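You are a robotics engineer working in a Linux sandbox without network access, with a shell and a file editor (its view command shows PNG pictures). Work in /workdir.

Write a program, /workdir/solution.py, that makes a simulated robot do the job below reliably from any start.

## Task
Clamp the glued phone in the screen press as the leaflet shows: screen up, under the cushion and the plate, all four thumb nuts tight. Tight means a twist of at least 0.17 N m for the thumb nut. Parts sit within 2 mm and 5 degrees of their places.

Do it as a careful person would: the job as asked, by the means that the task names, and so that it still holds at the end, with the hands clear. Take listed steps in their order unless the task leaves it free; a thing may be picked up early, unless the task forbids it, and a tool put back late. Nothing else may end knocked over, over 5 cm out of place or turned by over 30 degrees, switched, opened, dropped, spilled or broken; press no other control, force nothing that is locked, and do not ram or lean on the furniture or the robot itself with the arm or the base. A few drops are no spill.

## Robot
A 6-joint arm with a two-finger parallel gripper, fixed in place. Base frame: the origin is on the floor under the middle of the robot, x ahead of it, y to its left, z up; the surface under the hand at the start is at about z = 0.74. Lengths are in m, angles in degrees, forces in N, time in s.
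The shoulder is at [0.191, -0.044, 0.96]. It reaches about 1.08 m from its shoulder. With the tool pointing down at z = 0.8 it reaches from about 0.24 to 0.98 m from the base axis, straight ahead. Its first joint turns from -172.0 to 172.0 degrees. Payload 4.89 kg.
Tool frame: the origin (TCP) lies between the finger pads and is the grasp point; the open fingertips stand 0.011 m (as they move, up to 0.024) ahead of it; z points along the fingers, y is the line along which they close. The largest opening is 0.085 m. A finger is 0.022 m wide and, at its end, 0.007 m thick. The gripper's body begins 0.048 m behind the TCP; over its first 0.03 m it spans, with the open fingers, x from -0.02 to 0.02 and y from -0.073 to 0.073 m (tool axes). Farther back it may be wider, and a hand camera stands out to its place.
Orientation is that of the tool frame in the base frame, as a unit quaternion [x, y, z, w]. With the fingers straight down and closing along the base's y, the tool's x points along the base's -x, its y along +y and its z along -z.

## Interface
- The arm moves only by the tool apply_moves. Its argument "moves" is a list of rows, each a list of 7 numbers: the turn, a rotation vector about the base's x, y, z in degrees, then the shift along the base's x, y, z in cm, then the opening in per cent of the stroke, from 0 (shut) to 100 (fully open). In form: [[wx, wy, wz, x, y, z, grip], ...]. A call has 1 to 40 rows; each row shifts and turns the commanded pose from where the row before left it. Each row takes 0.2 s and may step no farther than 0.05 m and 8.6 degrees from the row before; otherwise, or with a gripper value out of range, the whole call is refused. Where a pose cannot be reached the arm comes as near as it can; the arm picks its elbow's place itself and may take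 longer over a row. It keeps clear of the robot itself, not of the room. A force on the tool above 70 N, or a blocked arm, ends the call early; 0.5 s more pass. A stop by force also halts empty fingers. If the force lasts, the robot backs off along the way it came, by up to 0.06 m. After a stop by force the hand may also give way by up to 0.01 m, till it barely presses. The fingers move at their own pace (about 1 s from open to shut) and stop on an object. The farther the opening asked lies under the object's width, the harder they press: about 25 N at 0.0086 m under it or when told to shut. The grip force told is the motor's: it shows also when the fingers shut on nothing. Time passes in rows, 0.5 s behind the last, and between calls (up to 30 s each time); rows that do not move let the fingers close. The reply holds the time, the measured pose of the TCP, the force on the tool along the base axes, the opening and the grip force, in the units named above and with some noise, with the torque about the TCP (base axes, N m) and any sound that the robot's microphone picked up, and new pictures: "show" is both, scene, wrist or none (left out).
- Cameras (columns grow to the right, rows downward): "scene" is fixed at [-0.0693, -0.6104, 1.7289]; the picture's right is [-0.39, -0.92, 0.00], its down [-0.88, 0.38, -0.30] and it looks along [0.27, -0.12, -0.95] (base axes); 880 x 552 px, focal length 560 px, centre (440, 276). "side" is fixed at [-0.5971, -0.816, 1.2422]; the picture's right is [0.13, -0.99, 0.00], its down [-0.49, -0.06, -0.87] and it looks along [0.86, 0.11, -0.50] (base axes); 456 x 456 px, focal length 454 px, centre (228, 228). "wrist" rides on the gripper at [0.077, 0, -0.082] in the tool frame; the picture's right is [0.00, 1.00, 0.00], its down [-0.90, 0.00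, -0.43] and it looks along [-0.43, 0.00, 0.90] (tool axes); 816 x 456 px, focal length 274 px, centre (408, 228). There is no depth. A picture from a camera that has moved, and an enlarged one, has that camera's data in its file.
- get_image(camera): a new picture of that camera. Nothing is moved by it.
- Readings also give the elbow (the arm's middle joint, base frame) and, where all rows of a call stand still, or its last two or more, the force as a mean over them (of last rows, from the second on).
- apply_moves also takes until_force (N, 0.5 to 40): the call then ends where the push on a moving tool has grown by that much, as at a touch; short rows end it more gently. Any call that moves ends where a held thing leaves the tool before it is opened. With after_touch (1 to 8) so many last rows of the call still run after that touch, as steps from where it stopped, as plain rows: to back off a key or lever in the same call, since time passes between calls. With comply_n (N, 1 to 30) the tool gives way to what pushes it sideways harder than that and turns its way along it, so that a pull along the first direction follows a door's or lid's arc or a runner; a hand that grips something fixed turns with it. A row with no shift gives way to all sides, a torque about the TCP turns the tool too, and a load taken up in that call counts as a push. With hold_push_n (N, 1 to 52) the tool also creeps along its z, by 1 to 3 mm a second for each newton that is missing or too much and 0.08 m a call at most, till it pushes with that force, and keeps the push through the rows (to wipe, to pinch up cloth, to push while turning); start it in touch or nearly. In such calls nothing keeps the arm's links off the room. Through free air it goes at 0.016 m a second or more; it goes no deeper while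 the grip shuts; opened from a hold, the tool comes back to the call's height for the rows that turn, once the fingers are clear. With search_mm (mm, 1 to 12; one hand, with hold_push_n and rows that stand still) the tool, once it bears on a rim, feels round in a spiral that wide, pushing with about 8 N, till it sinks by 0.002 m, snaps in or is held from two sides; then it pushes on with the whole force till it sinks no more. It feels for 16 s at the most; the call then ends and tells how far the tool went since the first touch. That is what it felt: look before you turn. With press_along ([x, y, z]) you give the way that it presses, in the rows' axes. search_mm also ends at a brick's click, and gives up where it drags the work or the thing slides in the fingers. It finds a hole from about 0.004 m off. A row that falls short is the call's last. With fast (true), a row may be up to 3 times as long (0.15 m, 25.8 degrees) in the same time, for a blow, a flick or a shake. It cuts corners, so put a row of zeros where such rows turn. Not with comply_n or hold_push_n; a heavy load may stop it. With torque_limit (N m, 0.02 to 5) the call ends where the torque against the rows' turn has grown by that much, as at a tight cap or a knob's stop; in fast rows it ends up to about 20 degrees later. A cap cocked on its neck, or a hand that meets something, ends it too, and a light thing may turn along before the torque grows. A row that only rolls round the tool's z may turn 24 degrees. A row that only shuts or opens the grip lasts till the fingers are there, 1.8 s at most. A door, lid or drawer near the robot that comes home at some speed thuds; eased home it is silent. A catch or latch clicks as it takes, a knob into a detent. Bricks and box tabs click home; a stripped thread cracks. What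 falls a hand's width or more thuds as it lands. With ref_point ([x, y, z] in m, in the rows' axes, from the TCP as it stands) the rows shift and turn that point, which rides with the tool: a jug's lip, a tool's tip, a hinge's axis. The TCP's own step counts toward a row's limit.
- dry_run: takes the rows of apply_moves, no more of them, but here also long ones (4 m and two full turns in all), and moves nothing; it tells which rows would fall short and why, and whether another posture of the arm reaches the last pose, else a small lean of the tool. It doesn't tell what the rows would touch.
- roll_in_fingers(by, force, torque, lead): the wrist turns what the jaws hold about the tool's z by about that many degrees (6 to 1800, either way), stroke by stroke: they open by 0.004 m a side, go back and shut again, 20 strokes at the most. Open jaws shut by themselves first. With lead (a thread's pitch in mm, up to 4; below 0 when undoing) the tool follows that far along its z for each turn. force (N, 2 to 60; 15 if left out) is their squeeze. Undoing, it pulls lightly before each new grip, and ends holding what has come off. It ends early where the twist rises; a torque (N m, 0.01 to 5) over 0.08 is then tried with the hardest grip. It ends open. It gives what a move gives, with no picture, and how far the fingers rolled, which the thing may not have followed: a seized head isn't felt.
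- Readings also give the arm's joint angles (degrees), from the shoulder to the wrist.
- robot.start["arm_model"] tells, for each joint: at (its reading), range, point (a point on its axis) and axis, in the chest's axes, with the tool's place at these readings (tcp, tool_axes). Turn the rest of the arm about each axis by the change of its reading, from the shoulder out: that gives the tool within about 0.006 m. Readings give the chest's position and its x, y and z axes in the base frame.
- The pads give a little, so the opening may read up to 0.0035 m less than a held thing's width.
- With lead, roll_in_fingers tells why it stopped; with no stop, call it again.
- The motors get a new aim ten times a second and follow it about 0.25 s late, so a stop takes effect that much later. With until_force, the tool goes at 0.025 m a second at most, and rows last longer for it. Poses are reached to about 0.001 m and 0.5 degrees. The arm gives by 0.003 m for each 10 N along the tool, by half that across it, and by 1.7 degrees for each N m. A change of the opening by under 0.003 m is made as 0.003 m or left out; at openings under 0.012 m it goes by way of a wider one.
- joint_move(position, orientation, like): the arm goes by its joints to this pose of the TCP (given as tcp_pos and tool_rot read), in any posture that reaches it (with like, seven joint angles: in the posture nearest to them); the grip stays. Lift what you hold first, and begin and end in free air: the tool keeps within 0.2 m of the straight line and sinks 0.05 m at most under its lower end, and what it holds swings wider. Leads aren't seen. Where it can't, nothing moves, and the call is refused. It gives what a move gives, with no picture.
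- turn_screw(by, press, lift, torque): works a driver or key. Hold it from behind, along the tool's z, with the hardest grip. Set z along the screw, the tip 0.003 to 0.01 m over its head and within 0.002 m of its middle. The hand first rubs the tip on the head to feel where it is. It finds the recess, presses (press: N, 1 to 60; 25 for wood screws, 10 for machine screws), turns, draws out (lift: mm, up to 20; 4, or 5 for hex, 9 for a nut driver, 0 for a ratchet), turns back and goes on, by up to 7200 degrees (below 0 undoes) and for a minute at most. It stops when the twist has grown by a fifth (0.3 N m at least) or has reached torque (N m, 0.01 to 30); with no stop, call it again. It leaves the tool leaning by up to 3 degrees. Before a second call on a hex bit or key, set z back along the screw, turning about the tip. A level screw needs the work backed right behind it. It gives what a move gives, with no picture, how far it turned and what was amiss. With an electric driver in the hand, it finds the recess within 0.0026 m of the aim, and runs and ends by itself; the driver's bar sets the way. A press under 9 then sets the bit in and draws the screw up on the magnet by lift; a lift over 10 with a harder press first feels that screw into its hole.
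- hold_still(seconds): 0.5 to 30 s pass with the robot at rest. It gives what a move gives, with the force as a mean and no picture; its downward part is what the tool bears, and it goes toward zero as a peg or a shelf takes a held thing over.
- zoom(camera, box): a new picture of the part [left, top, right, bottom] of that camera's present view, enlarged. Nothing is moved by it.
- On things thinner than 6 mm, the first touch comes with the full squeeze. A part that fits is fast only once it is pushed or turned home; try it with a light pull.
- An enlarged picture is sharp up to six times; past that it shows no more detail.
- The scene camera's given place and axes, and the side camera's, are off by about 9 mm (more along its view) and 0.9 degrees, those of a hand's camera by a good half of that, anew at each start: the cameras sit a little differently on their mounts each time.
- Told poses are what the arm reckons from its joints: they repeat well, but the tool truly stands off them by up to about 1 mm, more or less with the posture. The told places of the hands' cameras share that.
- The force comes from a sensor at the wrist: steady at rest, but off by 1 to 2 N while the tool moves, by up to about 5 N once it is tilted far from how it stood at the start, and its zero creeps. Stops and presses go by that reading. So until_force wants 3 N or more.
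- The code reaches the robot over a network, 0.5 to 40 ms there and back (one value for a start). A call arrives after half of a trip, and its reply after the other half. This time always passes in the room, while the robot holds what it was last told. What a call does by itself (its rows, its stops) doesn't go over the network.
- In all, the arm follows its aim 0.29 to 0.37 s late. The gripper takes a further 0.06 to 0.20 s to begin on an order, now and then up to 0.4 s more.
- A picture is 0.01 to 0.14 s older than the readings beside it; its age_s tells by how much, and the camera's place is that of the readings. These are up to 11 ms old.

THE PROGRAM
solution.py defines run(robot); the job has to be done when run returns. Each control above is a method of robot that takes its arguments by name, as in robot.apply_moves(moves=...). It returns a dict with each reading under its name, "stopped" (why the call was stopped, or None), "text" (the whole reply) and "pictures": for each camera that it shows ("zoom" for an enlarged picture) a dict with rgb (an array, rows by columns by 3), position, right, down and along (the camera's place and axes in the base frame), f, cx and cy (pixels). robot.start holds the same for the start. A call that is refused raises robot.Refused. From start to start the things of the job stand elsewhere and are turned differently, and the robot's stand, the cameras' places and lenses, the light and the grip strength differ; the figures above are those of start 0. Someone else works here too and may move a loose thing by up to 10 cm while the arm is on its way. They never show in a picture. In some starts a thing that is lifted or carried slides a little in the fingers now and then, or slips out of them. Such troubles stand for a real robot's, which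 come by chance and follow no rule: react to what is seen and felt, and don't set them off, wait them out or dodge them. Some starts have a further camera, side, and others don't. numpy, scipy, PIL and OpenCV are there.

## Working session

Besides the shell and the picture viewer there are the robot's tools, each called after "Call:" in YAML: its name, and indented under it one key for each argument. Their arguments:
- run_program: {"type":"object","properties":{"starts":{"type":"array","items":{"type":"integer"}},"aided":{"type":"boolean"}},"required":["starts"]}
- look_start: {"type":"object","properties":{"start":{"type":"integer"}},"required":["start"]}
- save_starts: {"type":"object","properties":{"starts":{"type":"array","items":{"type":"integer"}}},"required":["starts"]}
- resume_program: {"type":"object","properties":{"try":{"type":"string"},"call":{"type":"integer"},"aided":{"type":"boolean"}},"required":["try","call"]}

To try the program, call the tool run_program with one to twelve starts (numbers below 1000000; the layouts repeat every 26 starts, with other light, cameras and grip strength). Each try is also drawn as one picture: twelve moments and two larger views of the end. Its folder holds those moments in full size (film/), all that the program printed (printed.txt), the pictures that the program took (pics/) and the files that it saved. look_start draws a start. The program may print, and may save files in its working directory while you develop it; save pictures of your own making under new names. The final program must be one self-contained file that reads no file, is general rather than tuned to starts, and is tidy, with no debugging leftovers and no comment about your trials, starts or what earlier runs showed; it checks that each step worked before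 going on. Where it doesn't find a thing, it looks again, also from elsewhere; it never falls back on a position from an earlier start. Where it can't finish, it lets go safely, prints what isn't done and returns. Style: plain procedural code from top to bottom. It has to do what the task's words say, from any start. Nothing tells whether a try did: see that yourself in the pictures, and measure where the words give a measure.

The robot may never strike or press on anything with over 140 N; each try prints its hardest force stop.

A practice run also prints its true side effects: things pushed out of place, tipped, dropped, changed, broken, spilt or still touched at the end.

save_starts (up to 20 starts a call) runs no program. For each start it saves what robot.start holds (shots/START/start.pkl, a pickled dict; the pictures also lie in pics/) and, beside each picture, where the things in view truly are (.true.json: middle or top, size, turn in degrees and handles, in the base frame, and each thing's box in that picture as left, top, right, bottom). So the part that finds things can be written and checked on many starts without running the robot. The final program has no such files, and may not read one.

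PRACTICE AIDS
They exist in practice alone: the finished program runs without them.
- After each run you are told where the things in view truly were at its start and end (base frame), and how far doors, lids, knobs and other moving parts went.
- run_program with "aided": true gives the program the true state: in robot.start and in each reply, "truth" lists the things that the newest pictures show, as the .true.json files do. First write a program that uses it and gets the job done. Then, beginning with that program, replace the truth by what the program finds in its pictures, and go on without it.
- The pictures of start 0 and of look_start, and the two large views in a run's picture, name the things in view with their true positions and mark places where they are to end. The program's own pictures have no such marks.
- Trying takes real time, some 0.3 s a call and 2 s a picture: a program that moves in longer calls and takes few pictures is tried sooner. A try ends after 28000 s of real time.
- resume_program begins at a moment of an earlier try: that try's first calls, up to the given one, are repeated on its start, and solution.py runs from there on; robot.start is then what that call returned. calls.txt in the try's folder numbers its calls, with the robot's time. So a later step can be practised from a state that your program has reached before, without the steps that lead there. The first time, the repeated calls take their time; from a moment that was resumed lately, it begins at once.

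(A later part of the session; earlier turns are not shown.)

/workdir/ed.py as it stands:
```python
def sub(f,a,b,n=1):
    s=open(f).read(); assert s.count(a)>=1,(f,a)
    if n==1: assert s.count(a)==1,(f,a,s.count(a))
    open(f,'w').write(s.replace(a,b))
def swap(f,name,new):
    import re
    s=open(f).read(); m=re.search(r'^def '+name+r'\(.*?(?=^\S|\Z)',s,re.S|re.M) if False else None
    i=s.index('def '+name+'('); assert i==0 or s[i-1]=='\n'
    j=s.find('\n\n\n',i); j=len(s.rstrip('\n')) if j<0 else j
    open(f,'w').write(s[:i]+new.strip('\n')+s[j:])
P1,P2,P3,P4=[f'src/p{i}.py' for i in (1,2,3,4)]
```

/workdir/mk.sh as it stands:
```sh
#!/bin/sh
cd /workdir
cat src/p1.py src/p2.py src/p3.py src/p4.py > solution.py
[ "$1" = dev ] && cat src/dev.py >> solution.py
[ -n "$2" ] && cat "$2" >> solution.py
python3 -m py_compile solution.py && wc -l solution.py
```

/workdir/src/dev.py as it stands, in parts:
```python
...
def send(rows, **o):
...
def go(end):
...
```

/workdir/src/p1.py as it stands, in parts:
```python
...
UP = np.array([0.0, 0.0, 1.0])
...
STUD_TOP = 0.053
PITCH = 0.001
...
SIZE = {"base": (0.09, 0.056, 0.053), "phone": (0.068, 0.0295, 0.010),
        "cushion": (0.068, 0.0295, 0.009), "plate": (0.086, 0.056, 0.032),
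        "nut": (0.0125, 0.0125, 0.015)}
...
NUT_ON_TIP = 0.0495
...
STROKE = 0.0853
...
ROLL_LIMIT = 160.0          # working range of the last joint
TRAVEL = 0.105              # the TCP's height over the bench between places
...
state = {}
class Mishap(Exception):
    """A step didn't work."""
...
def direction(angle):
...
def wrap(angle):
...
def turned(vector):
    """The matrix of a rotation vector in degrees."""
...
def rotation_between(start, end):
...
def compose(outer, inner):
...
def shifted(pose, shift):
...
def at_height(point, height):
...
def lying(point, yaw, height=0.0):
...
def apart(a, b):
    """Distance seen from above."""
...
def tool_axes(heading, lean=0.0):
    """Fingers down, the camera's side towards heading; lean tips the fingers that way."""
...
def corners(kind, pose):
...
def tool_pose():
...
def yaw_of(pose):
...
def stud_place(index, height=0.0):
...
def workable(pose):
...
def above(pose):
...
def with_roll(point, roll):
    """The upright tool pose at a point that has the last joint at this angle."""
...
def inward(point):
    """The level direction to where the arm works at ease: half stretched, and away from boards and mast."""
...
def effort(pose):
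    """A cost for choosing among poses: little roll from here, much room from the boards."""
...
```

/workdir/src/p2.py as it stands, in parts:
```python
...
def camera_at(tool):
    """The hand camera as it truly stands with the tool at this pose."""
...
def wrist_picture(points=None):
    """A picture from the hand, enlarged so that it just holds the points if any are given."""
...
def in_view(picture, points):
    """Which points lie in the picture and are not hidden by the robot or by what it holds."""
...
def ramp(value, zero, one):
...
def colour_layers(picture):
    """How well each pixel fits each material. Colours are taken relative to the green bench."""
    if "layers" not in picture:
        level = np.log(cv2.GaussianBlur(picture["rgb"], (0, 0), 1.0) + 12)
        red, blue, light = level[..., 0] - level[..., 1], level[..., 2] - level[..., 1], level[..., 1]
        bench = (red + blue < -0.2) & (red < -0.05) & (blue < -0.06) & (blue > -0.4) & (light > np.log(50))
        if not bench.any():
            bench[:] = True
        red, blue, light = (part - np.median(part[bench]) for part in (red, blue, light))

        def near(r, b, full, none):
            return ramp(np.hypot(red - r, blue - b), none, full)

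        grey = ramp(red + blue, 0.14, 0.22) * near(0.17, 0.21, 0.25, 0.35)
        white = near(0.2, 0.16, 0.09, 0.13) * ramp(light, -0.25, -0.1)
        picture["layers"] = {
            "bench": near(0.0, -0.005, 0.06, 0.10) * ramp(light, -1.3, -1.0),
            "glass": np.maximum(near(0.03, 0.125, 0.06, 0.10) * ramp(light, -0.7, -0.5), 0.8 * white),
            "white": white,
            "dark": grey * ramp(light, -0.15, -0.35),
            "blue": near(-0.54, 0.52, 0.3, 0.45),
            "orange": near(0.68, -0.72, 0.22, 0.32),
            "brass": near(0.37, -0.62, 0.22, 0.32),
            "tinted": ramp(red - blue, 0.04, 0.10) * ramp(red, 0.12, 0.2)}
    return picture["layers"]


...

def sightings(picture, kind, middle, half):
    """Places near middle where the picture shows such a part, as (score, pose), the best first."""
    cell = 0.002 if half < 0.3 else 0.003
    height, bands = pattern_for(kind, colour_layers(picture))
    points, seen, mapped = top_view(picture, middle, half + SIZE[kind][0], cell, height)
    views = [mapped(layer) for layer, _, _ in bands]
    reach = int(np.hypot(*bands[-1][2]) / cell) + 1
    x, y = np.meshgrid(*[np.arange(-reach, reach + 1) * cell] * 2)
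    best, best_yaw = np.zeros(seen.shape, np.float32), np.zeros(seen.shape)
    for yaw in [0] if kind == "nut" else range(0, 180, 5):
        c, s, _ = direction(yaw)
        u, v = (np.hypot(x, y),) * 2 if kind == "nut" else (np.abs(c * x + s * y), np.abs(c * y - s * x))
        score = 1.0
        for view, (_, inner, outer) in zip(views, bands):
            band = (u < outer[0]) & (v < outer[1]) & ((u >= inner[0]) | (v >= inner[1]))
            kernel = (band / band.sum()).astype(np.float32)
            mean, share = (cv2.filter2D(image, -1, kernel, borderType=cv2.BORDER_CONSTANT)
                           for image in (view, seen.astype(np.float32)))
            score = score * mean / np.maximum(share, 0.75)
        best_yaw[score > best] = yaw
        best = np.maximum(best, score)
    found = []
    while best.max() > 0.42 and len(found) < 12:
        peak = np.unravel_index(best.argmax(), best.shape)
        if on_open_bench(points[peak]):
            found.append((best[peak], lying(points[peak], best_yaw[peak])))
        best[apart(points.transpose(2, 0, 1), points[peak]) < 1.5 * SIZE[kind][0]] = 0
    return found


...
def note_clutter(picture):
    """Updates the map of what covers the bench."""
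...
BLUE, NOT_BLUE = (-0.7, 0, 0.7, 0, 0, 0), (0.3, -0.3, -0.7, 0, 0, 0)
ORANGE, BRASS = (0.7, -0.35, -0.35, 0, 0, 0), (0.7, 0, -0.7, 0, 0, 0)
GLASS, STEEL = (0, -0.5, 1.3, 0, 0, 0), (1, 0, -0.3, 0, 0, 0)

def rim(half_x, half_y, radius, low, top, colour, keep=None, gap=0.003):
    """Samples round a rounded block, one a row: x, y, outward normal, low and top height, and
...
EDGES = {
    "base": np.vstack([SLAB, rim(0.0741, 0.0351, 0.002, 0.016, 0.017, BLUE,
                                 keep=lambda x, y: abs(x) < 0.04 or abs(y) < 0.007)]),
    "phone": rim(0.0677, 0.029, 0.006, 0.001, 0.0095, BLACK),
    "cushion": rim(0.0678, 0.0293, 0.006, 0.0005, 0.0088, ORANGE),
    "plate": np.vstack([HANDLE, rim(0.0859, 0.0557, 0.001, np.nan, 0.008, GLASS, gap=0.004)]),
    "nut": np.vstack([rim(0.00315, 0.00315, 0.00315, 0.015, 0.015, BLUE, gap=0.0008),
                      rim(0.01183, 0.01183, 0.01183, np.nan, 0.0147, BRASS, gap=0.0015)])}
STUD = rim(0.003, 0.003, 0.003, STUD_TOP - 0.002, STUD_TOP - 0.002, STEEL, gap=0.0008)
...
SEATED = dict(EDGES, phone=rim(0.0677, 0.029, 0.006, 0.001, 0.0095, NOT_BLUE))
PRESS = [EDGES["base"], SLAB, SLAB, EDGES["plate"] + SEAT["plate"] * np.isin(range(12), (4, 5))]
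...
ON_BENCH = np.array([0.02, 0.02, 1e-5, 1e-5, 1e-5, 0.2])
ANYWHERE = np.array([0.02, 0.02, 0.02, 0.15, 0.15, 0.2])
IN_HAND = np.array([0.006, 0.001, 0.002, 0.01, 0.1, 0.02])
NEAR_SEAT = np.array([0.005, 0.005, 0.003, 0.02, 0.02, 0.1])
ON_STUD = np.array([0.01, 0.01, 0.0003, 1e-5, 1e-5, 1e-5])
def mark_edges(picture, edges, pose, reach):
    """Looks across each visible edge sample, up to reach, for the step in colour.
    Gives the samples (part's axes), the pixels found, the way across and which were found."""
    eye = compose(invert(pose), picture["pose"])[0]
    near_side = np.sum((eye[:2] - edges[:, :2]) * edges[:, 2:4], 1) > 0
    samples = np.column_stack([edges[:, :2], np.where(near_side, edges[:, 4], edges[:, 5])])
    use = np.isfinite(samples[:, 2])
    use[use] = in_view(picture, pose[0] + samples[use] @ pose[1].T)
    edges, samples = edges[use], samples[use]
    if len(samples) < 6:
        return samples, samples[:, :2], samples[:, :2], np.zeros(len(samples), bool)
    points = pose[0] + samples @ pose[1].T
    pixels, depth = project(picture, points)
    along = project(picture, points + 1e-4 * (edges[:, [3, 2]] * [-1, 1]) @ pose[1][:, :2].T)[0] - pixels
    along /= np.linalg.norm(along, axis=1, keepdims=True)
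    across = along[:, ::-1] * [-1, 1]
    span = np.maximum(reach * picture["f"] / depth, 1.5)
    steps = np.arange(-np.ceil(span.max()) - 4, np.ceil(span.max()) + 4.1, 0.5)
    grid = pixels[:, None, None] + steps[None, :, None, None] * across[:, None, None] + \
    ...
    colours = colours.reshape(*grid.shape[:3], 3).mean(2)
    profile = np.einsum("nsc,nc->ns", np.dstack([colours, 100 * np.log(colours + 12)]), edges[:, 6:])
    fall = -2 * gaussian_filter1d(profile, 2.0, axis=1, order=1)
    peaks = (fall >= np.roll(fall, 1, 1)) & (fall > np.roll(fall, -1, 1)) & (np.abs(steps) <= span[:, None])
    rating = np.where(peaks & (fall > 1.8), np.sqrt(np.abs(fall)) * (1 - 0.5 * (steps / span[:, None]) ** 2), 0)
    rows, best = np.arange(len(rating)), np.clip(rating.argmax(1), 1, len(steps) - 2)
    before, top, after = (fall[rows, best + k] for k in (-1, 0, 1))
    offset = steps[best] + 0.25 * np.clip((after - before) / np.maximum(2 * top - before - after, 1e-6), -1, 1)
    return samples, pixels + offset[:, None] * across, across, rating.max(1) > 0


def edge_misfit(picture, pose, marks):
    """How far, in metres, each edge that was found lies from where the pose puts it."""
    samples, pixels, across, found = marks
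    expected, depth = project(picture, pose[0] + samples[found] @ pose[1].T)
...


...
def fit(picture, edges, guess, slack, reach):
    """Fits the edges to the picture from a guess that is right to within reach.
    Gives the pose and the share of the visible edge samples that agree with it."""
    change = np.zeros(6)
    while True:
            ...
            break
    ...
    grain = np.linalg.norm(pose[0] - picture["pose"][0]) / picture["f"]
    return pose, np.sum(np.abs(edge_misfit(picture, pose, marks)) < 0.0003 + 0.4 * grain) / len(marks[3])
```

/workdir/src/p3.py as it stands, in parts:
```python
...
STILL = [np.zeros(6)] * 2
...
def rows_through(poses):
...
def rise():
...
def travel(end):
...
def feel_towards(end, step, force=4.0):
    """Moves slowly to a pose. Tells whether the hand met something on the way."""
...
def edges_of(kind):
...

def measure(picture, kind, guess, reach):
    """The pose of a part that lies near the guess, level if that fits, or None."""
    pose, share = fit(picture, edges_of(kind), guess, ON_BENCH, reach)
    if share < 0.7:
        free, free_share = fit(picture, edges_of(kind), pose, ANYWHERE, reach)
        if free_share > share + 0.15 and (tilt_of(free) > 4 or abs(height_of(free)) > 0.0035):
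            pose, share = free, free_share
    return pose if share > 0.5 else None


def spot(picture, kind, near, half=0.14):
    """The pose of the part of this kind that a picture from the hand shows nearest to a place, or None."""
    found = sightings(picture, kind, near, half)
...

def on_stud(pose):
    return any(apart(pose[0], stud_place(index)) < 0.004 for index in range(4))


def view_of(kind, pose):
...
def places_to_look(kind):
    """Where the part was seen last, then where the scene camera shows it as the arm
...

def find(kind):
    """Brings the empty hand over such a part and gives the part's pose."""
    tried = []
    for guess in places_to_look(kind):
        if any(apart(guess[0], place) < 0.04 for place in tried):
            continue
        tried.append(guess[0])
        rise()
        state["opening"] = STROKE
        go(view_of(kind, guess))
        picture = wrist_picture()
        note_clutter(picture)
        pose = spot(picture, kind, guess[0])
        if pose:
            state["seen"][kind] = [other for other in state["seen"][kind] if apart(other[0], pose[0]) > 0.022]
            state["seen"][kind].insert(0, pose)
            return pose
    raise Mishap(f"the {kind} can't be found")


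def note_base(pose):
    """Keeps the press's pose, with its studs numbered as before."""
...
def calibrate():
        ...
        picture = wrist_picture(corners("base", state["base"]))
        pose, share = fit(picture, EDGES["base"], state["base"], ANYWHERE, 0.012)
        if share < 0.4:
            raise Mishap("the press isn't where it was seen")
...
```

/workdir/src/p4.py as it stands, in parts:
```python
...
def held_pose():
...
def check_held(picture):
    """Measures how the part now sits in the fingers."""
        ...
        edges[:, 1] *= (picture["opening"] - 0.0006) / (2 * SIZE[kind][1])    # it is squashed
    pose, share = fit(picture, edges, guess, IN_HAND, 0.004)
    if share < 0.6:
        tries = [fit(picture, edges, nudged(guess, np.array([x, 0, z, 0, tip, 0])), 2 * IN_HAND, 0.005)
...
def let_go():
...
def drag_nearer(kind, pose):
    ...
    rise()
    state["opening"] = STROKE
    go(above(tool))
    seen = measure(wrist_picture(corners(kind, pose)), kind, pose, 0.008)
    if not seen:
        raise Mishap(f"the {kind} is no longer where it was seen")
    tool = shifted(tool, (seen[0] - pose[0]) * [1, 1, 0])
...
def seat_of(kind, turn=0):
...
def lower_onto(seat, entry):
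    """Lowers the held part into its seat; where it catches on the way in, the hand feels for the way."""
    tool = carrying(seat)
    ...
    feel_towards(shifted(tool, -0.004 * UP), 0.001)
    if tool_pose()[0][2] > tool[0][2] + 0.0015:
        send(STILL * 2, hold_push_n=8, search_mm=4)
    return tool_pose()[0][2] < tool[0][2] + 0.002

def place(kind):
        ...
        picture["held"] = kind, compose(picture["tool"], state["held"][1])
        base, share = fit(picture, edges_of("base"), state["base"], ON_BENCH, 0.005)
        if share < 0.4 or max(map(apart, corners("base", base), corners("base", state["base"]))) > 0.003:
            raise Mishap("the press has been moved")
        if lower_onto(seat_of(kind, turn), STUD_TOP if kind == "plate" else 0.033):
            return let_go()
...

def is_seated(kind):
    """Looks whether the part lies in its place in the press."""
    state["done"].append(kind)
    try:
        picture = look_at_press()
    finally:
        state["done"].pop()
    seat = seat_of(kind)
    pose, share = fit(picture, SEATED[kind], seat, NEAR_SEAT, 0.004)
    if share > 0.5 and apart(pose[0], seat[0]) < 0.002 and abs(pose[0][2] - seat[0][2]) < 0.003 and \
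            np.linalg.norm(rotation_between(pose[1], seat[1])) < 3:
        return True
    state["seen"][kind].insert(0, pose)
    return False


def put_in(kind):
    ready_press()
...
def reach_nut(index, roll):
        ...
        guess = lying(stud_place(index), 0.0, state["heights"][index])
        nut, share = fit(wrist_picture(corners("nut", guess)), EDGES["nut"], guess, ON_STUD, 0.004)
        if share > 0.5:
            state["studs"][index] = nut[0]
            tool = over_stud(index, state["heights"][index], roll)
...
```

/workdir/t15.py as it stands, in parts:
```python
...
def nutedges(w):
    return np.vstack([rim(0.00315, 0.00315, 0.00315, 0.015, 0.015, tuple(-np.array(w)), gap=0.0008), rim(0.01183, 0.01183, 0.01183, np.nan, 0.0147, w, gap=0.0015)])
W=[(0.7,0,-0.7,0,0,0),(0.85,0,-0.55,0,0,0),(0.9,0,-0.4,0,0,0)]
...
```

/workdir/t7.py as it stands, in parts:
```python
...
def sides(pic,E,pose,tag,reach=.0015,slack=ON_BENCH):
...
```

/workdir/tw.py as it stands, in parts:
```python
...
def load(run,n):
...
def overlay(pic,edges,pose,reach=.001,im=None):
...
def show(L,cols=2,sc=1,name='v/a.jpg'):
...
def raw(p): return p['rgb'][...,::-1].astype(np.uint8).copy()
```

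```bash
cd /workdir && grep -A22 "139.8      go" runs/010_start0/log.txt | cut -c1-190; grep -A12 "469.0    ready_press" runs/010_start0/log.txt | cut -c1-190;  grep -B12 -A6 "isn't on its stud" runs/010_start1/log.txt | cut -c1-190 | head -40; grep -n "didn't meet the phone" -B14 runs/010_start0/log.txt | cut -c1-190 | head -30
```

```text
  139.8      go (0.1393,-0.8419,0.8447 y126.5 t0.0) miss [-0.9 -0.5 -0.1] 0.11 1.8s j7 -40 cl 0.129
  139.8      sightings pic18 cushion [0.1393, -0.8419, 0.7397] 0.14 -> [[0.8651 (0.1593,-0.8439,0.7397 y125.0 t0.0)]]
  139.8      fit w18 e126 s1e-05 share 0.49 d [-4.2  1.   0. ] [ 0.   0.  -0.6] (0.1609,-0.8479,0.7397 y124.4 t0.0)
  139.8      fit w18 e126 s0.02 share 1.00 d [14.7 -0.7  8.9] [-0.2  7.5  0.6] (0.1532,-0.8354,0.7486 y125.0 t7.5)
  139.8    <- (0.1532,-0.8354,0.7486 y125.0 t7.5)
  139.8    pick cushion (0.1532,-0.8354,0.7486 y125.0 t7.5) [[0 0 0] [0 0 0.012] [0 0 -0.012] [180 0 0] [180 0 0.012] [180 0 -0.012]]
  142.1      go (0.1516,-0.8332,0.8447 y125.0 t7.5) miss [0.  0.3 0.1] 0.24 2.3s j7 -39 cl 0.110
  143.6      go (0.1516,-0.8332,0.7892 y125.0 t7.5) miss [0.2 0.5 0.1] 0.25 1.5s j7 -39 cl 0.122
  143.6      fit w19 e126 s1e-05 share 1.00 d [ 0.6  0.1 -0. ] [-0.  -0.  -0.1] (0.1527,-0.8349,0.7485 y124.9 t7.5)
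  146.5      send 11 {'until_force': 4.0} (0.1506,-0.8334,0.7693 y125.0 t7.6) F [0.2, 0.2, 0.9] w 0.0721 
  150.7    place cushion
  152.2      go (0.1395,-0.8417,0.8447 y126.7 t0.0) miss [0.  0.4 0. ] 0.27 1.5s j7 -40 cl 0.129
  152.2      fit w20 e126 s0.002 share 1.00 d [0.3 0.6 0. ] [-0.  -0.1 -0.8] (0.1390,-0.8412,0.8231 y126.0 t0.3)
  152.2      held (0.0008,-0.0006,0.0219 y0.8 t0.1) w 0.0572
  152.2      fit w20 e190 s1e-05 share 0.64 d [-1.6  0.1 -0. ] [0.  0.  0.1] (0.2363,-0.7709,0.7397 y126.8 t0.0)
  152.2      lower_onto (0.2354,-0.7696,0.7665 y126.7 t0.0) 0.033
  154.4        go (0.2364,-0.7698,0.8447 y127.5 t0.1) miss [ 0.3 -0.6 -0.1] 0.41 2.2s j7 -35 cl 0.120
  158.3        send 16 {'until_force': 4.0} (0.2367,-0.7706,0.7990 y127.4 t0.1) F [-0.1, -0.1, -0.1] w 0.0572 
  161.2        send 15 {'until_force': 4.0} (0.2367,-0.7697,0.7894 y127.4 t0.1) F [-0.1, 0.5, -0.4] w 0.0572 stopped in row 12: the force on the tool changed by as much as was ask
  161.2      <- True
  162.6    is_seated cushion
  162.6      look_at_press
  165.1        go (0.2354,-0.7696,0.8447 y126.7 t0.0) miss [-0.1 -0.6  0.1] 0.36 1.3s j7 -33 cl 0.124
  469.0    ready_press
  469.0    find nut
  471.0      go (0.2753,-0.6229,0.8447 y134.4 t0.0) miss [-0.4  0.3 -0.1] 0.23 2.0s j7 -37 cl 0.088
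  471.0      sightings pic49 nut [0.2753, -0.6229, 0.7397] 0.14 -> [[0.9975 (0.2928,-0.6254,0.7397 y0.0 t0.0)]]
  471.0      fit w49 e72 s1e-05 share 1.00 d [-0.8 -0.1 -0. ] [ 0.   0.  -2.4] (0.2920,-0.6255,0.7397 y-2.4 t0.0)
  471.0    <- (0.2920,-0.6255,0.7397 y-2.4 t0.0)
  471.0    pick nut (0.2920,-0.6255,0.7397 y0.0 t0.0) [[0 0 0] [15 0 0] [30 0 0] [45 0 0] [60 0 0] [75 0 0]]
  473.1      go (0.2920,-0.6255,0.8447 y135.0 t0.0) miss [-0.  -0.8  0.1] 0.12 2.1s j7 -36 cl 0.095
  474.6      go (0.2920,-0.6255,0.7908 y135.0 t0.0) miss [ 0.6  0.1 -0.5] 0.12 1.5s j7 -36 cl 0.109
  474.6      fit w50 e72 s1e-05 share 0.96 d [-0.   0.4  0. ] [-0.  -0.   0.8] (0.2920,-0.6251,0.7397 y0.8 t0.0)
  477.7      send 12 {'until_force': 4.0} (0.2926,-0.6252,0.7681 y135.0 t0.1) F [-0.7, 0.3, -0.2] w 0.0388 
  481.0    start_nut 2
  485.1      go (0.2488,-0.6189,0.8447 y-107.2 t0.0) miss [ 0.4 -0.9  0.7] 0.37 4.1s j7 -158 cl 0.076
 1236.4  <- 211
 1236.4  tighten 1 0.25
 1236.4    reach_nut 1
 1239.4      go (0.1151,-0.7727,0.8476 y-156.3 t0.0) miss [ 0.4 -0.2 -0.9] 0.24 1.9s j7 -120 cl 0.082
 1239.4      fit w67 e72 s0.0003 share 0.18 d [-0.2  5.   0.1] [ 0. -0. -0.] (0.1150,-0.7677,0.7865 y-0.0 t0.0)
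 1239.4      look_at_press
 1241.6        go (0.1106,-0.6880,0.8476 y-118.3 t0.0) miss [-0.   0.4  0.2] 0.52 2.2s j7 -158 cl 0.043
 1241.6        fit w68 e208 s1e-05 share 0.51 d [-1.1 -1.4  0. ] [ 0.   0.  -1.3] (0.1113,-0.6896,0.7426 y60.4 t0.0)
 1241.6      <- pic68
 1243.1      go (0.1140,-0.7744,0.8476 y-117.6 t0.0) miss [-0.6 -0.3  0.2] 0.49 1.5s j7 -159 cl 0.083
 1243.1      fit w69 e72 s0.0003 share 0.20 d [-1.3 -3.9 -0. ] [-0.  0.  0.] (0.1127,-0.7783,0.7863 y0.0 t0.0)
 1243.1    <- False
 1243.1    !! tighten Mishap("a nut isn't on its stud")
 1243.1  make_safe
 1244.5  look_at_press
 1246.0    go (0.1113,-0.6896,0.8476 y-119.6 t0.0) miss [0.3 0.4 0. ] 0.29 1.5s j7 -157 cl 0.043
 1246.0    fit w70 e208 s1e-05 share 0.50 d [-0.1  0.1  0. ] [ 0.  0. -0.] (0.1112,-0.6896,0.7426 y60.4 t0.0)
 1246.0    find base
 1247.3      go (0.1113,-0.6896,0.8476 y-119.6 t0.0) miss [-0.  -0.6 -0.1] 0.37 1.3s j7 -157 cl 0.043
27-   45.6    mount [  2.53  -1.18   1.08 -14.07   0.42   2.15] bench 0.73969 (0.2357,-0.7701,0.7397 y126.6 t0.0)
28-   45.6  put_in phone
29-   45.6    ready_press
30-   45.6    find phone
31-   49.9      go (0.0352,-0.6010,0.9047 y150.0 t0.0) miss [0.7 0.2 0.8] 0.15 2.8s j7 -75 cl 0.013
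32-   49.9      sightings pic6 phone [-0.0987, -0.7213, 0.74] 0.14 -> [[0.9195 (-0.1127,-0.7253,0.7397 y150.0 t0.0)]]
33-   49.9      fit w6 e124 s1e-05 share 1.00 d [0.3 0.5 0. ] [ 0.   0.  -0.1] (-0.1132,-0.7256,0.7397 y149.9 t0.0)
34-   49.9    <- (-0.1132,-0.7256,0.7397 y149.9 t0.0)
35-   49.9    drag_nearer phone (-0.1132,-0.7256,0.7397 y149.9 t0.0)
36-   49.9      best_slide phone (-0.1132,-0.7256,0.7397 y149.9 t0.0) <lambda> -> [0.0331, -0.0114, 0.0]
37-   56.4      go (-0.1159,-0.7256,0.8447 y180.0 t10.0) miss [-0.9 -0.4 -0.1] 0.26 6.5s j7 -111 cl 0.014
38-   56.4      fit w7 e124 s1e-05 share 0.91 d [-2.9  1.9  0. ] [-0.   0.   0.2] (-0.1116,-0.7287,0.7397 y150.1 t0.0)
39-   60.0      go (-0.1144,-0.7287,0.7866 y180.0 t10.0) miss [ 0.2 -0.2 -0.1] 0.33 1.5s j7 -111 cl 0.035
40-   64.3      send 18 {'until_force': 4.0} (-0.1145,-0.7294,0.7682 y-179.6 t10.2) F [0.4, -0.6, 0.3] w 0.0 
41:   64.3      !! drag_nearer Mishap("the fingers didn't meet the phone")
42:   64.3    !! put_in Mishap("the fingers didn't meet the phone")
```

```bash
cd /workdir && grep -n "fit w.* e208\|e72 s0.0003\|mount" runs/010_start1/log.txt | cut -c1-150 | sed -n 1,50p; cat > t17.py <<'E'
exec(open('tw.py').read())
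ims=[]
for n in (67,68,69,70):
    p=load('010_start1',n)
    if n in(68,70):
        pose,sh=fit(p,PRESS[3],state['base'],ON_BENCH,.006); ims.append(overlay(p,PRESS[3],pose)); print(sh)
    else: ims.append(raw(p))
show(ims)
E
python3 t17.py
```

```text
23:   48.1    mount [-0.71  2.56  9.96 -4.6  -0.66  4.3 ] bench 0.74 (0.1094,-0.6906,0.7400 y64.8 t0.0)
28:   58.0    mount [-0.71  3.62  7.63 -4.8  -0.64  4.23] bench 0.74257 (0.1094,-0.6906,0.7426 y64.8 t0.0)
106:  147.0      fit w16 e208 s1e-05 share 0.93 d [-2.4 -1.2 -0. ] [ 0.   0.  -2.4] (0.2201,-0.4776,0.7426 y172.6 t0.0)
111:  150.5      fit w17 e208 s1e-05 share 0.72 d [ 0.4 -1.  -0. ] [ 0.   0.  -0.1] (0.2199,-0.4766,0.7426 y172.6 t0.0)
115:  161.0      fit w18 e208 s0.002 share 0.96 d [ 0.1  0.2 -1.1] [-0.4  0.5 -0.2] (0.2539,-0.7577,0.8103 y64.3 t0.4)
126:  174.1        fit w19 e208 s1e-05 share 1.00 d [ 0.5 -0.2  0. ] [-0.  0.  0.] (0.1101,-0.6899,0.7426 y64.7 t0.0)
128:  174.1      fit w19 e208 s0.003 share 1.00 d [ 0.1  0.  -0.2] [-0.1  0.3  0. ] (0.1101,-0.6898,0.7782 y64.8 t0.3)
133:  175.5      fit w20 e208 s1e-05 share 0.99 d [ 0.  -0.2 -0. ] [-0.  0.  0.] (0.1103,-0.6900,0.7426 y64.7 t0.0)
173:  276.7      fit w25 e208 s1e-05 share 0.95 d [ 0.1  0.2 -0. ] [-0.   0.   0.1] (0.1101,-0.6898,0.7426 y64.8 t0.0)
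213:  375.7      fit w30 e208 s1e-05 share 0.91 d [-0.2  0.  -0. ] [-0.  0. -0.] (0.1101,-0.6900,0.7426 y64.8 t0.0)
253:  474.4      fit w35 e208 s1e-05 share 0.88 d [-0.2 -0.3  0. ] [-0.   0.  -0.1] (0.1102,-0.6902,0.7426 y64.7 t0.0)
293:  575.5      fit w40 e72 s0.0003 share 0.92 d [-1.4 -0.3  0.1] [-0. -0. -0.] (0.0998,-0.6062,0.7868 y-0.0 t0.0)
301:  611.2      fit w41 e72 s0.0003 share 0.92 d [-0.1  0.9  0.1] [-0. -0.  0.] (0.1191,-0.7737,0.7868 y0.0 t0.0)
309:  638.6      fit w42 e72 s0.0003 share 0.94 d [-1.   0.2  0.1] [-0. -0. -0.] (0.1801,-0.6435,0.7868 y-0.0 t0.0)
317:  671.1      fit w43 e72 s0.0003 share 0.90 d [-0.5  0.2  0.1] [-0.  0.  0.] (0.0388,-0.7366,0.7868 y0.0 t0.0)
325:  705.0      fit w44 e72 s0.0003 share 0.96 d [-1.   0.1  0.1] [-0. -0. -0.] (0.1002,-0.6058,0.7864 y-0.0 t0.0)
333:  724.9      fit w45 e72 s0.0003 share 0.92 d [-0.4  0.8  0.1] [-0.  0.  0.] (0.1188,-0.7738,0.7865 y0.0 t0.0)
341:  758.5      fit w46 e72 s0.0003 share 0.92 d [-1.1  0.4  0.1] [-0. -0. -0.] (0.1800,-0.6434,0.7864 y-0.0 t0.0)
349:  807.5      fit w47 e72 s0.0003 share 0.94 d [-0.1  0.7  0.1] [-0.  0.  0.] (0.0392,-0.7360,0.7865 y0.0 t0.0)
357:  842.6      fit w48 e72 s0.0003 share 0.94 d [-4.2  3.9  0.1] [-0. -0. -0.] (0.0970,-0.6020,0.7865 y-0.0 t0.0)
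365:  902.8      fit w49 e72 s0.0003 share 0.90 d [-1.1  4.5  0.1] [-0. -0.  0.] (0.1181,-0.7701,0.7864 y0.0 t0.0)
373:  923.0      fit w50 e72 s0.0003 share 0.94 d [ 5.6 -0.1  0.1] [0. 0. 0.] (0.1867,-0.6438,0.7864 y0.0 t0.0)
381:  980.1      fit w51 e72 s0.0003 share 0.00 d [0. 0. 0.] [0. 0. 0.] (0.0393,-0.7368,0.7864 y0.0 t0.0)
384:  981.6        fit w52 e208 s1e-05 share 0.56 d [ 0.9  1.7 -0. ] [-0.   0.  -1.4] (0.1090,-0.6887,0.7426 y63.3 t0.0)
387:  983.2      fit w53 e72 s0.0003 share 0.94 d [3.1 6.6 0.1] [-0. -0. -0.] (0.0402,-0.7269,0.7865 y-0.0 t0.0)
395: 1008.2      fit w54 e72 s0.0003 share 0.92 d [2.9 6.8 0.1] [-0. -0.  0.] (0.1049,-0.5973,0.7864 y0.0 t0.0)
403: 1033.8      fit w55 e72 s0.0003 share 0.94 d [2.2 7.7 0.1] [-0. -0.  0.] (0.1182,-0.7655,0.7865 y0.0 t0.0)
411: 1056.6      fit w56 e72 s0.0003 share 0.90 d [4.  5.7 0.1] [-0. -0. -0.] (0.1851,-0.6381,0.7864 y-0.0 t0.0)
419: 1076.9      fit w57 e72 s0.0003 share 0.00 d [0. 0. 0.] [0. 0. 0.] (0.0370,-0.7335,0.7864 y0.0 t0.0)
422: 1078.4        fit w58 e208 s1e-05 share 0.56 d [ 1.1 -0.5 -0. ] [-0.   0.  -1.1] (0.1099,-0.6879,0.7426 y62.2 t0.0)
425: 1079.9      fit w59 e72 s0.0003 share 0.92 d [2.9 6.6 0.1] [-0.  0.  0.] (0.0399,-0.7248,0.7865 y0.0 t0.0)
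433: 1099.1      fit w60 e72 s0.0003 share 0.96 d [2.1 6.4 0.1] [-0. -0. -0.] (0.1067,-0.5969,0.7865 y-0.0 t0.0)
441: 1126.7      fit w61 e72 s0.0003 share 0.90 d [3.  7.  0.1] [-0. -0. -0.] (0.1182,-0.7656,0.7865 y-0.0 t0.0)
449: 1147.1      fit w62 e72 s0.0003 share 0.90 d [3.7 6.2 0.1] [-0. -0. -0.] (0.1865,-0.6383,0.7864 y-0.0 t0.0)
457: 1171.1      fit w63 e72 s0.0003 share 0.00 d [0. 0. 0.] [0. 0. 0.] (0.0370,-0.7314,0.7864 y0.0 t0.0)
460: 1172.6        fit w64 e208 s1e-05 share 0.57 d [ 0.3 -0.7 -0. ] [ 0.   0.  -0.5] (0.1106,-0.6880,0.7426 y61.7 t0.0)
463: 1174.1      fit w65 e72 s0.0003 share 0.92 d [3.1 6.8 0.1] [-0.  0. -0.] (0.0405,-0.7239,0.7865 y-0.0 t0.0)
471: 1193.4      fit w66 e72 s0.0003 share 0.94 d [2.6 6.3 0.1] [-0.  0.  0.] (0.1087,-0.5970,0.7865 y0.0 t0.0)
479: 1239.4      fit w67 e72 s0.0003 share 0.18 d [-0.2  5.   0.1] [ 0. -0. -0.] (0.1150,-0.7677,0.7865 y-0.0 t0.0)
482: 1241.6        fit w68 e208 s1e-05 share 0.51 d [-1.1 -1.4  0. ] [ 0.   0.  -1.3] (0.1113,-0.6896,0.7426 y60.4 t0.0)
485: 1243.1      fit w69 e72 s0.0003 share 0.20 d [-1.3 -3.9 -0. ] [-0.  0.  0.] (0.1127,-0.7783,0.7863 y0.0 t0.0)
491: 1246.0    fit w70 e208 s1e-05 share 0.50 d [-0.1  0.1  0. ] [ 0.  0. -0.] (0.1112,-0.6896,0.7426 y60.4 t0.0)
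495: 1247.3      fit w71 e208 s1e-05 share 0.68 d [0.2 1.2 0. ] [0.  0.  0.5] (0.1163,-0.6808,0.7426 y60.5 t0.0)
496: 1247.3      fit w71 e208 s0.02 share 0.82 d [-0.5  0.7 -0.5] [0.7 0.7 0.3] (0.1155,-0.6809,0.7421 y60.9 t1.0)
499: 1249.8    fit w72 e208 s1e-05 share 0.66 d [0.1 0.1 0. ] [0.  0.  0.1] (0.1163,-0.6806,0.7426 y60.6 t0.0)
504: 1251.3      fit w73 e72 s0.0003 share 0.92 d [0.1 0.1 0.1] [0. 0. 0.] (0.1194,-0.7653,0.7864 y0.0 t0.0)
512: 1273.6      fit w74 e72 s0.0003 share 0.94 d [-1.4 -0.8  0.1] [-0.  0. -0.] (0.1889,-0.6400,0.7864 y-0.0 t0.0)
520: 1302.3      fit w75 e72 s0.0003 share 0.92 d [-1.3 -0.4  0.1] [-0.  0.  0.] (0.0410,-0.7225,0.7865 y0.0 t0.0)
528: 1324.2      fit w76 e72 s0.0003 share 0.94 d [-3.4 -0.   0.1] [-0. -0. -0.] (0.1099,-0.5959,0.7865 y-0.0 t0.0)
536: 1347.1      fit w77 e72 s0.0003 share 0.94 d [-0.9  0.8  0.1] [-0. -0. -0.] (0.1184,-0.7647,0.7865 y-0.0 t0.0)
0.5096153846153846
0.49038461538461536
```

View /workdir/v/a.jpg

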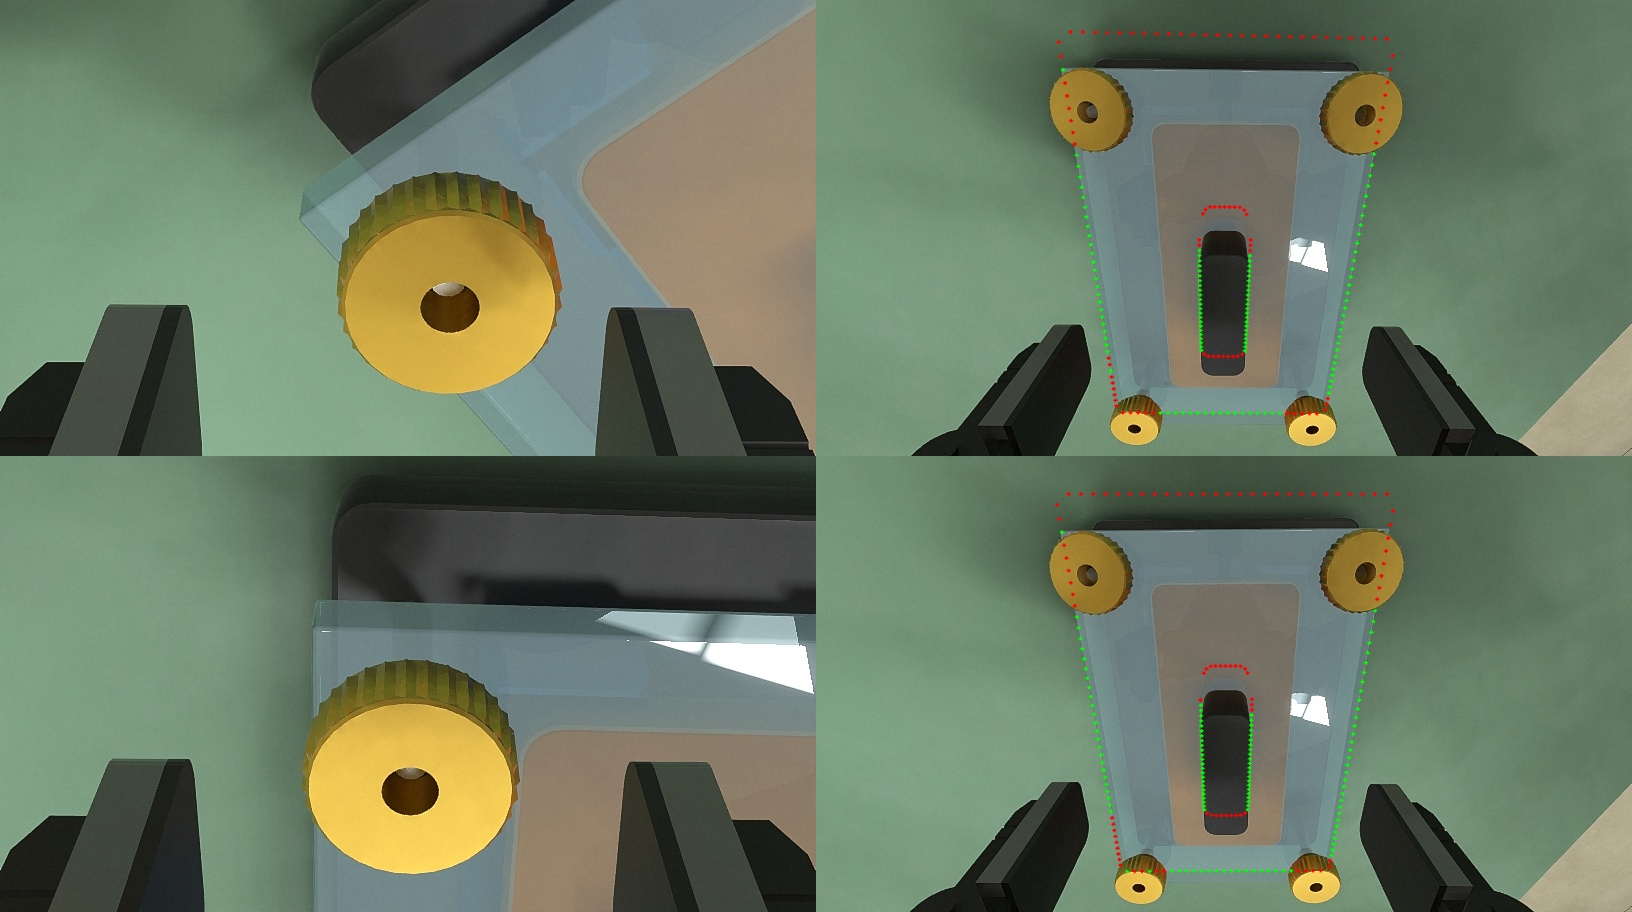

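```bash
cd /workdir && cp -r src src_bak_1745 && cat > e1.py <<'E'
exec(open('ed.py').read())
# ---- vision
sub(P2,'''        picture["layers"] = {''','''        glare = near(0.22, -0.2, 0.32, 0.45) * ramp(red, 0.08, 0.14) * ramp(light, 0.15, 0.3) * (1 - 0.25 * white)
        picture["layers"] = {''')
sub(P2,'''"brass": near(0.37, -0.62, 0.22, 0.32),''','''"brass": np.maximum(near(0.37, -0.62, 0.22, 0.32), glare),''')
sub(P2,'''def sightings(picture, kind, middle, half):
    """Places near middle where the picture shows such a part, as (score, pose), the best first."""''','''def sightings(picture, kind, middle, half, lift=0.0):
    """Places near middle where the picture shows such a part so far over the bench, as (score, pose)."""''')
sub(P2,"half + SIZE[kind][0], cell, height)","half + SIZE[kind][0], cell, height + lift)")
sub(P2,"lying(points[peak], best_yaw[peak])","lying(points[peak], best_yaw[peak], lift)")
sub(P2,'''ORANGE, BRASS = (0.7, -0.35, -0.35, 0, 0, 0), (0.7, 0, -0.7, 0, 0, 0)
GLASS, STEEL = (0, -0.5, 1.3, 0, 0, 0), (1, 0, -0.3, 0, 0, 0)''','''BRASS, NOT_BRASS = (0.88, 0, -0.45, 0, 0, 0), (-0.88, 0, 0.45, 0, 0, 0)
ORANGE, GLASS, STEEL = (0.7, -0.35, -0.35, 0, 0, 0), (0, -0.5, 1.3, 0, 0, 0), (1, 0, -0.3, 0, 0, 0)''')
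sub(P2,"0.015, 0.015, BLUE, gap=0.0008","0.015, 0.015, NOT_BRASS, gap=0.0008")
sub(P2,"rim(0.01183, 0.01183, 0.01183,","rim(0.01175, 0.01175, 0.01175,")
sub(P2,'''    Gives the samples (part's axes), the pixels found, the way across and which were found."""''','''    Gives the samples (part's axes), the pixels found, the way across, which were found
    and which lie on the part's ends."""''')
sub(P2,'''    if len(samples) < 6:
        return samples, samples[:, :2], samples[:, :2], np.zeros(len(samples), bool)''','''    ends = np.abs(edges[:, 2]) > np.abs(edges[:, 3])
    if len(samples) < 6:
        return samples, samples[:, :2], samples[:, :2], np.zeros_like(ends), ends''')
sub(P2,"across, rating.max(1) > 0","across, rating.max(1) > 0, ends")
sub(P2,"samples, pixels, across, found = marks","samples, pixels, across, found, _ = marks")
sub(P2,'''    Gives the pose and the share of the visible edge samples that agree with it."""''','''    Gives the pose and the share of the visible edges that agree with it; ends count as much as sides."""''')
sub(P2,'''    return pose, np.sum(np.abs(edge_misfit(picture, pose, marks)) < 0.0003 + 0.4 * grain) / len(marks[3])
''','''    agree, ends = marks[3].copy(), marks[4]
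    agree[marks[3]] = np.abs(edge_misfit(picture, pose, marks)) < 0.0003 + 0.4 * grain
    return pose, np.sqrt(np.prod([agree[group].sum() / max(group.sum(), 6) for group in (ends, ~ends)]))


def fit_around(picture, edges, guess, slack, reach):
    """Like fit, but as long as little agrees it also starts from places round the guess."""
    best = fit(picture, edges, guess, slack, reach)
    for angle in (0, 180, 90, 270, 45, 225, 135, 315):
        if best[1] < 0.75:
            other = fit(picture, edges, shifted(guess, 1.5 * reach * direction(yaw_of(guess) + angle)), slack, reach)
            best = other if other[1] > best[1] + 0.05 else best
    return best
''')
# ---- looking
swap(P3,'measure','''
def measure(picture, kind, guess, reach):
    """The pose of a part that lies near the guess, at the guess's height and tilt if that fits, or None."""
    pose, share = fit_around(picture, edges_of(kind), guess, ON_BENCH, reach)
    if share < 0.7:
        free, free_share = max((fit(picture, edges_of(kind), start, ANYWHERE, reach) for start in (guess, pose)),
                               key=lambda result: result[1])
        differs = np.linalg.norm(rotation_between(pose[1], free[1])[:2]) > 4 or abs(free[0][2] - pose[0][2]) > 0.0035
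        if free_share > share + 0.15 and (differs or share < 0.55):
            pose, share = free, free_share
    return pose if share >= 0.55 else None
''')
swap(P3,'spot','''
def spot(picture, kind, near):
    """The pose of the part of this kind that a picture from the hand shows nearest to a place, or None.
    A part that has slipped out of the fingers may lie on top of something."""
    for lift in (0.0,) if kind == "base" else (0.0, 0.025, 0.045):
        found = sightings(picture, kind, near, 0.14, lift)
        for _, guess in sorted(found, key=lambda item: 2 * apart(item[1][0], near) - item[0])[:4]:
            pose = measure(picture, kind, guess, 0.004 if kind == "nut" else 0.009)
            if pose and not (kind == "nut" and on_stud(pose)):
                return pose
    return None
''')
swap(P3,'on_stud','''
def on_stud(pose):
    return any(apart(pose[0], stud_place(index)) < 0.012 for index in range(4) if state["heights"][index])
''')
swap(P3,'view_of','''
def views_of(kind, pose):
    """Workable tool poses over the part, or as near as can be, that let the hand camera see it; the best first."""
    points = np.array(corners(kind, pose))
    for back in np.arange(0, 0.4, 0.02):
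        point = at_height(pose[0] + back * inward(pose[0]), TRAVEL + back / 3)
        turns = (0, 180) if back == 0 and kind != "nut" else range(0, 360, 30)
        views = [view for view in ((point, tool_axes(yaw_of(pose) + turn)) for turn in turns) if workable(view)]
        if views:
            return sorted(views, key=lambda view: effort(view) - 2 * in_view(camera_at(view), points).mean())
    return []


def look_from(view, points=None):
    """A picture from the open hand at this pose."""
    rise()
    state["opening"] = STROKE
    go(view)
    return wrist_picture(points)
''')
swap(P3,'find','''
def find(kind):
    """Brings the empty hand over such a part and gives the part's pose."""
    tried = []
    for guess in places_to_look(kind):
        views = [view for view in views_of(kind, guess) if not any(
            apart(guess[0], place) < 0.04 and abs(wrap(yaw_of(view) - heading)) < 100 for place, heading in tried)]
        if not views:
            continue
        tried.append((guess[0], yaw_of(views[0])))
        picture = look_from(views[0])
        note_clutter(picture)
        pose = spot(picture, kind, guess[0])
        if pose:
            state["seen"][kind] = [other for other in state["seen"][kind] if apart(other[0], pose[0]) > 0.022]
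            state["seen"][kind].insert(0, pose)
            return pose
    raise Mishap(f"the {kind} can't be found")
''')
swap(P3,'look_at_press','''
def look_at_press(other_side=False):
    """Measures the press from above with the empty hand, wherever it now stands. Gives the picture."""
    for _ in range(3):
        views = views_of("base", state["base"])
        if not views:
            raise Mishap("the press is out of reach")
        picture = look_from(views[-1 if other_side else 0], corners("base", state["base"]))
        pose, share = fit_around(picture, edges_of("base"), state["base"], ON_BENCH, 0.006)
        if share > (0.35 if apart(pose[0], state["base"][0]) < 0.002 else 0.55):
            note_base(pose)
            return picture
        note_base(find("base"))
    raise Mishap("the press can't be measured")
''')
sub(P3,'''        pose, share = fit(picture, EDGES["base"], state["base"], ANYWHERE, 0.012)
        if share < 0.4:''','''        pose, share = fit_around(picture, EDGES["base"], state["base"], ANYWHERE, 0.009)
        if share < 0.5:''')
# ---- handling
sub(P4,'''    rise()
    state["opening"] = STROKE
    go(above(tool))
    seen = measure(wrist_picture(corners(kind, pose)), kind, pose, 0.008)
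''','''    seen = measure(look_from(above(tool), corners(kind, pose)), kind, pose, 0.008)
''')
sub(P4,'''    pose, share = fit(picture, edges, guess, IN_HAND, 0.004)
''','''    pose, share = fit(picture, edges, guess, NUT_IN_HAND if kind == "nut" else IN_HAND, 0.004)
''')
sub(P2,'''NEAR_SEAT =''','''NUT_IN_HAND = np.array([0.006, 0.001, 0.002, 0.003, 0.006, 1e-5])
NEAR_SEAT =''')
sub(P4,'''    if tool_pose()[0][2] > tool[0][2] + 0.0015:
        send(STILL * 2, hold_push_n=8, search_mm=4)
''','''    for options in ({"hold_push_n": 9}, {"hold_push_n": 8, "search_mm": 4}):
        if tool_pose()[0][2] > tool[0][2] + 0.0015:
            send(STILL * 3, **options)
''')
sub(P4,'''    """Lowers the held part into its seat; where it catches on the way in, the hand feels for the way."""''','''    """Lowers the held part into its seat. Where it catches, the hand pushes lightly, then feels for the way."""''')
sub(P4,'''        base, share = fit(picture, edges_of("base"), state["base"], ON_BENCH, 0.005)
        if share < 0.4 or max(map(apart, corners("base", base), corners("base", state["base"]))) > 0.003:
            raise Mishap("the press has been moved")
''','''        base, share = fit_around(picture, edges_of("base"), state["base"], ON_BENCH, 0.005)
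        if share < 0.3:
            raise Mishap("the press has been moved")
        if apart(base[0], state["base"][0]) > 0.0025:
            note_base(base)
''')
swap(P4,'is_seated','''
def is_seated(kind):
    """Looks, from both sides if need be, whether the part lies in its place in the press."""
    for other_side in (False, True):
        state["done"].append(kind)
        try:
            picture = look_at_press(other_side)
        finally:
            state["done"].pop()
        seat = seat_of(kind)
        pose, share = fit(picture, SEATED[kind], seat, NEAR_SEAT, 0.004)
        if share > 0.5 and apart(pose[0], seat[0]) < 0.002 and abs(pose[0][2] - seat[0][2]) < 0.003 and \\
                np.linalg.norm(rotation_between(pose[1], seat[1])) < 3:
            return True
    state["seen"][kind].insert(0, pose)
    return False
''')
swap(P4,'start_nut','''
def thread_takes():
    """Turns the held nut on the stud's tip under a light push, then tries it with a light pull."""
    here, axis = tool_pose(), held_pose()[0]
    turns = [turned(-UP * angle) for angle in np.arange(8, 2 * ROLL_LIMIT + 1, 8)]
    send(rows_through([compose((axis - turn @ axis, turn), here) for turn in turns]), hold_push_n=4)
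    send(STILL)
    here = tool_pose()
    feel_towards(shifted(here, 0.012 * UP), 0.001)
    return tool_pose()[0][2] < here[0][2] + 0.005


def start_nut(index):
    """Puts the held nut on a stud and turns it till the thread has taken."""
    for _ in range(3):
        hover = with_roll(stud_place(index, TRAVEL), -ROLL_LIMIT)
        travel(shifted(hover, -0.07 * hover[1][:, 0]))
        check_held(wrist_picture(corners("nut", held_pose())))
        guess = lying(stud_place(index), 0.0)
        stud, share = fit_around(wrist_picture([stud_place(index, STUD_TOP)]), STUD, guess, ON_STUD, 0.0025)
        if share < 0.5:
            raise Mishap("the press has been moved")
        state["studs"][index] = stud[0]
        if lower_onto(lying(stud[0], yaw_of(hover), NUT_ON_TIP), STUD_TOP) and thread_takes():
            state["heights"][index] = NUT_ON_TIP - PITCH * 2 * ROLL_LIMIT / 360
            return let_go()
    raise Mishap("the nut doesn't go onto its stud")
''')
sub(P4,'''        nut, share = fit(wrist_picture(corners("nut", guess)), EDGES["nut"], guess, ON_STUD, 0.004)
        if share > 0.5:
''','''        nut, share = fit_around(wrist_picture(corners("nut", guess)), EDGES["nut"], guess, ON_STUD, 0.004)
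        if share > 0.5:
            note_base(shifted(state["base"], nut[0] - guess[0]))
''')
E
python3 e1.py && ./mk.sh && grep -n "view_of" src/*.py; grep -h "e20 s" runs/010_*/log.txt | cut -c1-90 | sort -k6 | head -12
```

```text
1422 solution.py
  537.2      fit w46 e20 s1e-05 share 0.70 d [0.6 0.1 0. ] [0.  0.  0.5] (0.3937,0.4301,0.
  333.2      fit w36 e20 s1e-05 share 0.70 d [0.6 0.3 0. ] [-0.   0.   0.8] (0.3979,0.3420
  392.6      fit w34 e20 s1e-05 share 0.75 d [ 0.1 -0.  -0. ] [-0.  -0.   1.2] (0.1809,-0.
  334.9      fit w44 e20 s1e-05 share 0.75 d [ 0.8 -2.   0. ] [ 0.  -0.   9.9] (0.2696,-0.
  356.4      fit w43 e20 s1e-05 share 0.75 d [-2.1  0.7  0. ] [-0.  -0.   4.2] (0.3133,-0.
  433.3      fit w49 e20 s1e-05 share 0.80 d [ 0.  -0.1  0. ] [0.  0.  1.5] (0.4199,-0.777
  431.8      fit w41 e20 s1e-05 share 0.80 d [ 0.3  0.7 -0. ] [  0.   -0.  -18.9] (0.5419,
  326.8      fit w34 e20 s1e-05 share 0.80 d [-0.1  0.   0. ] [0. 0. 0.] (0.5782,-0.6998,0
  509.5      fit w41 e20 s1e-05 share 0.85 d [ 0.6 -1.   0. ] [0.  0.  4.3] (0.5993,0.0474
  192.3      fit w24 e20 s1e-05 share 0.85 d [-0.4 -0.6  0. ] [0.  0.  0.5] (0.1008,-0.606
  260.4      fit w30 e20 s1e-05 share 0.85 d [-0.7  0.3  0. ] [ 0.   0.  -1.4] (0.5344,-0.
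  597.6      fit w57 e20 s1e-05 share 0.85 d [-0.7  0.5  0. ] [ 0.  -0.  -5.1] (0.2434,-0.
```

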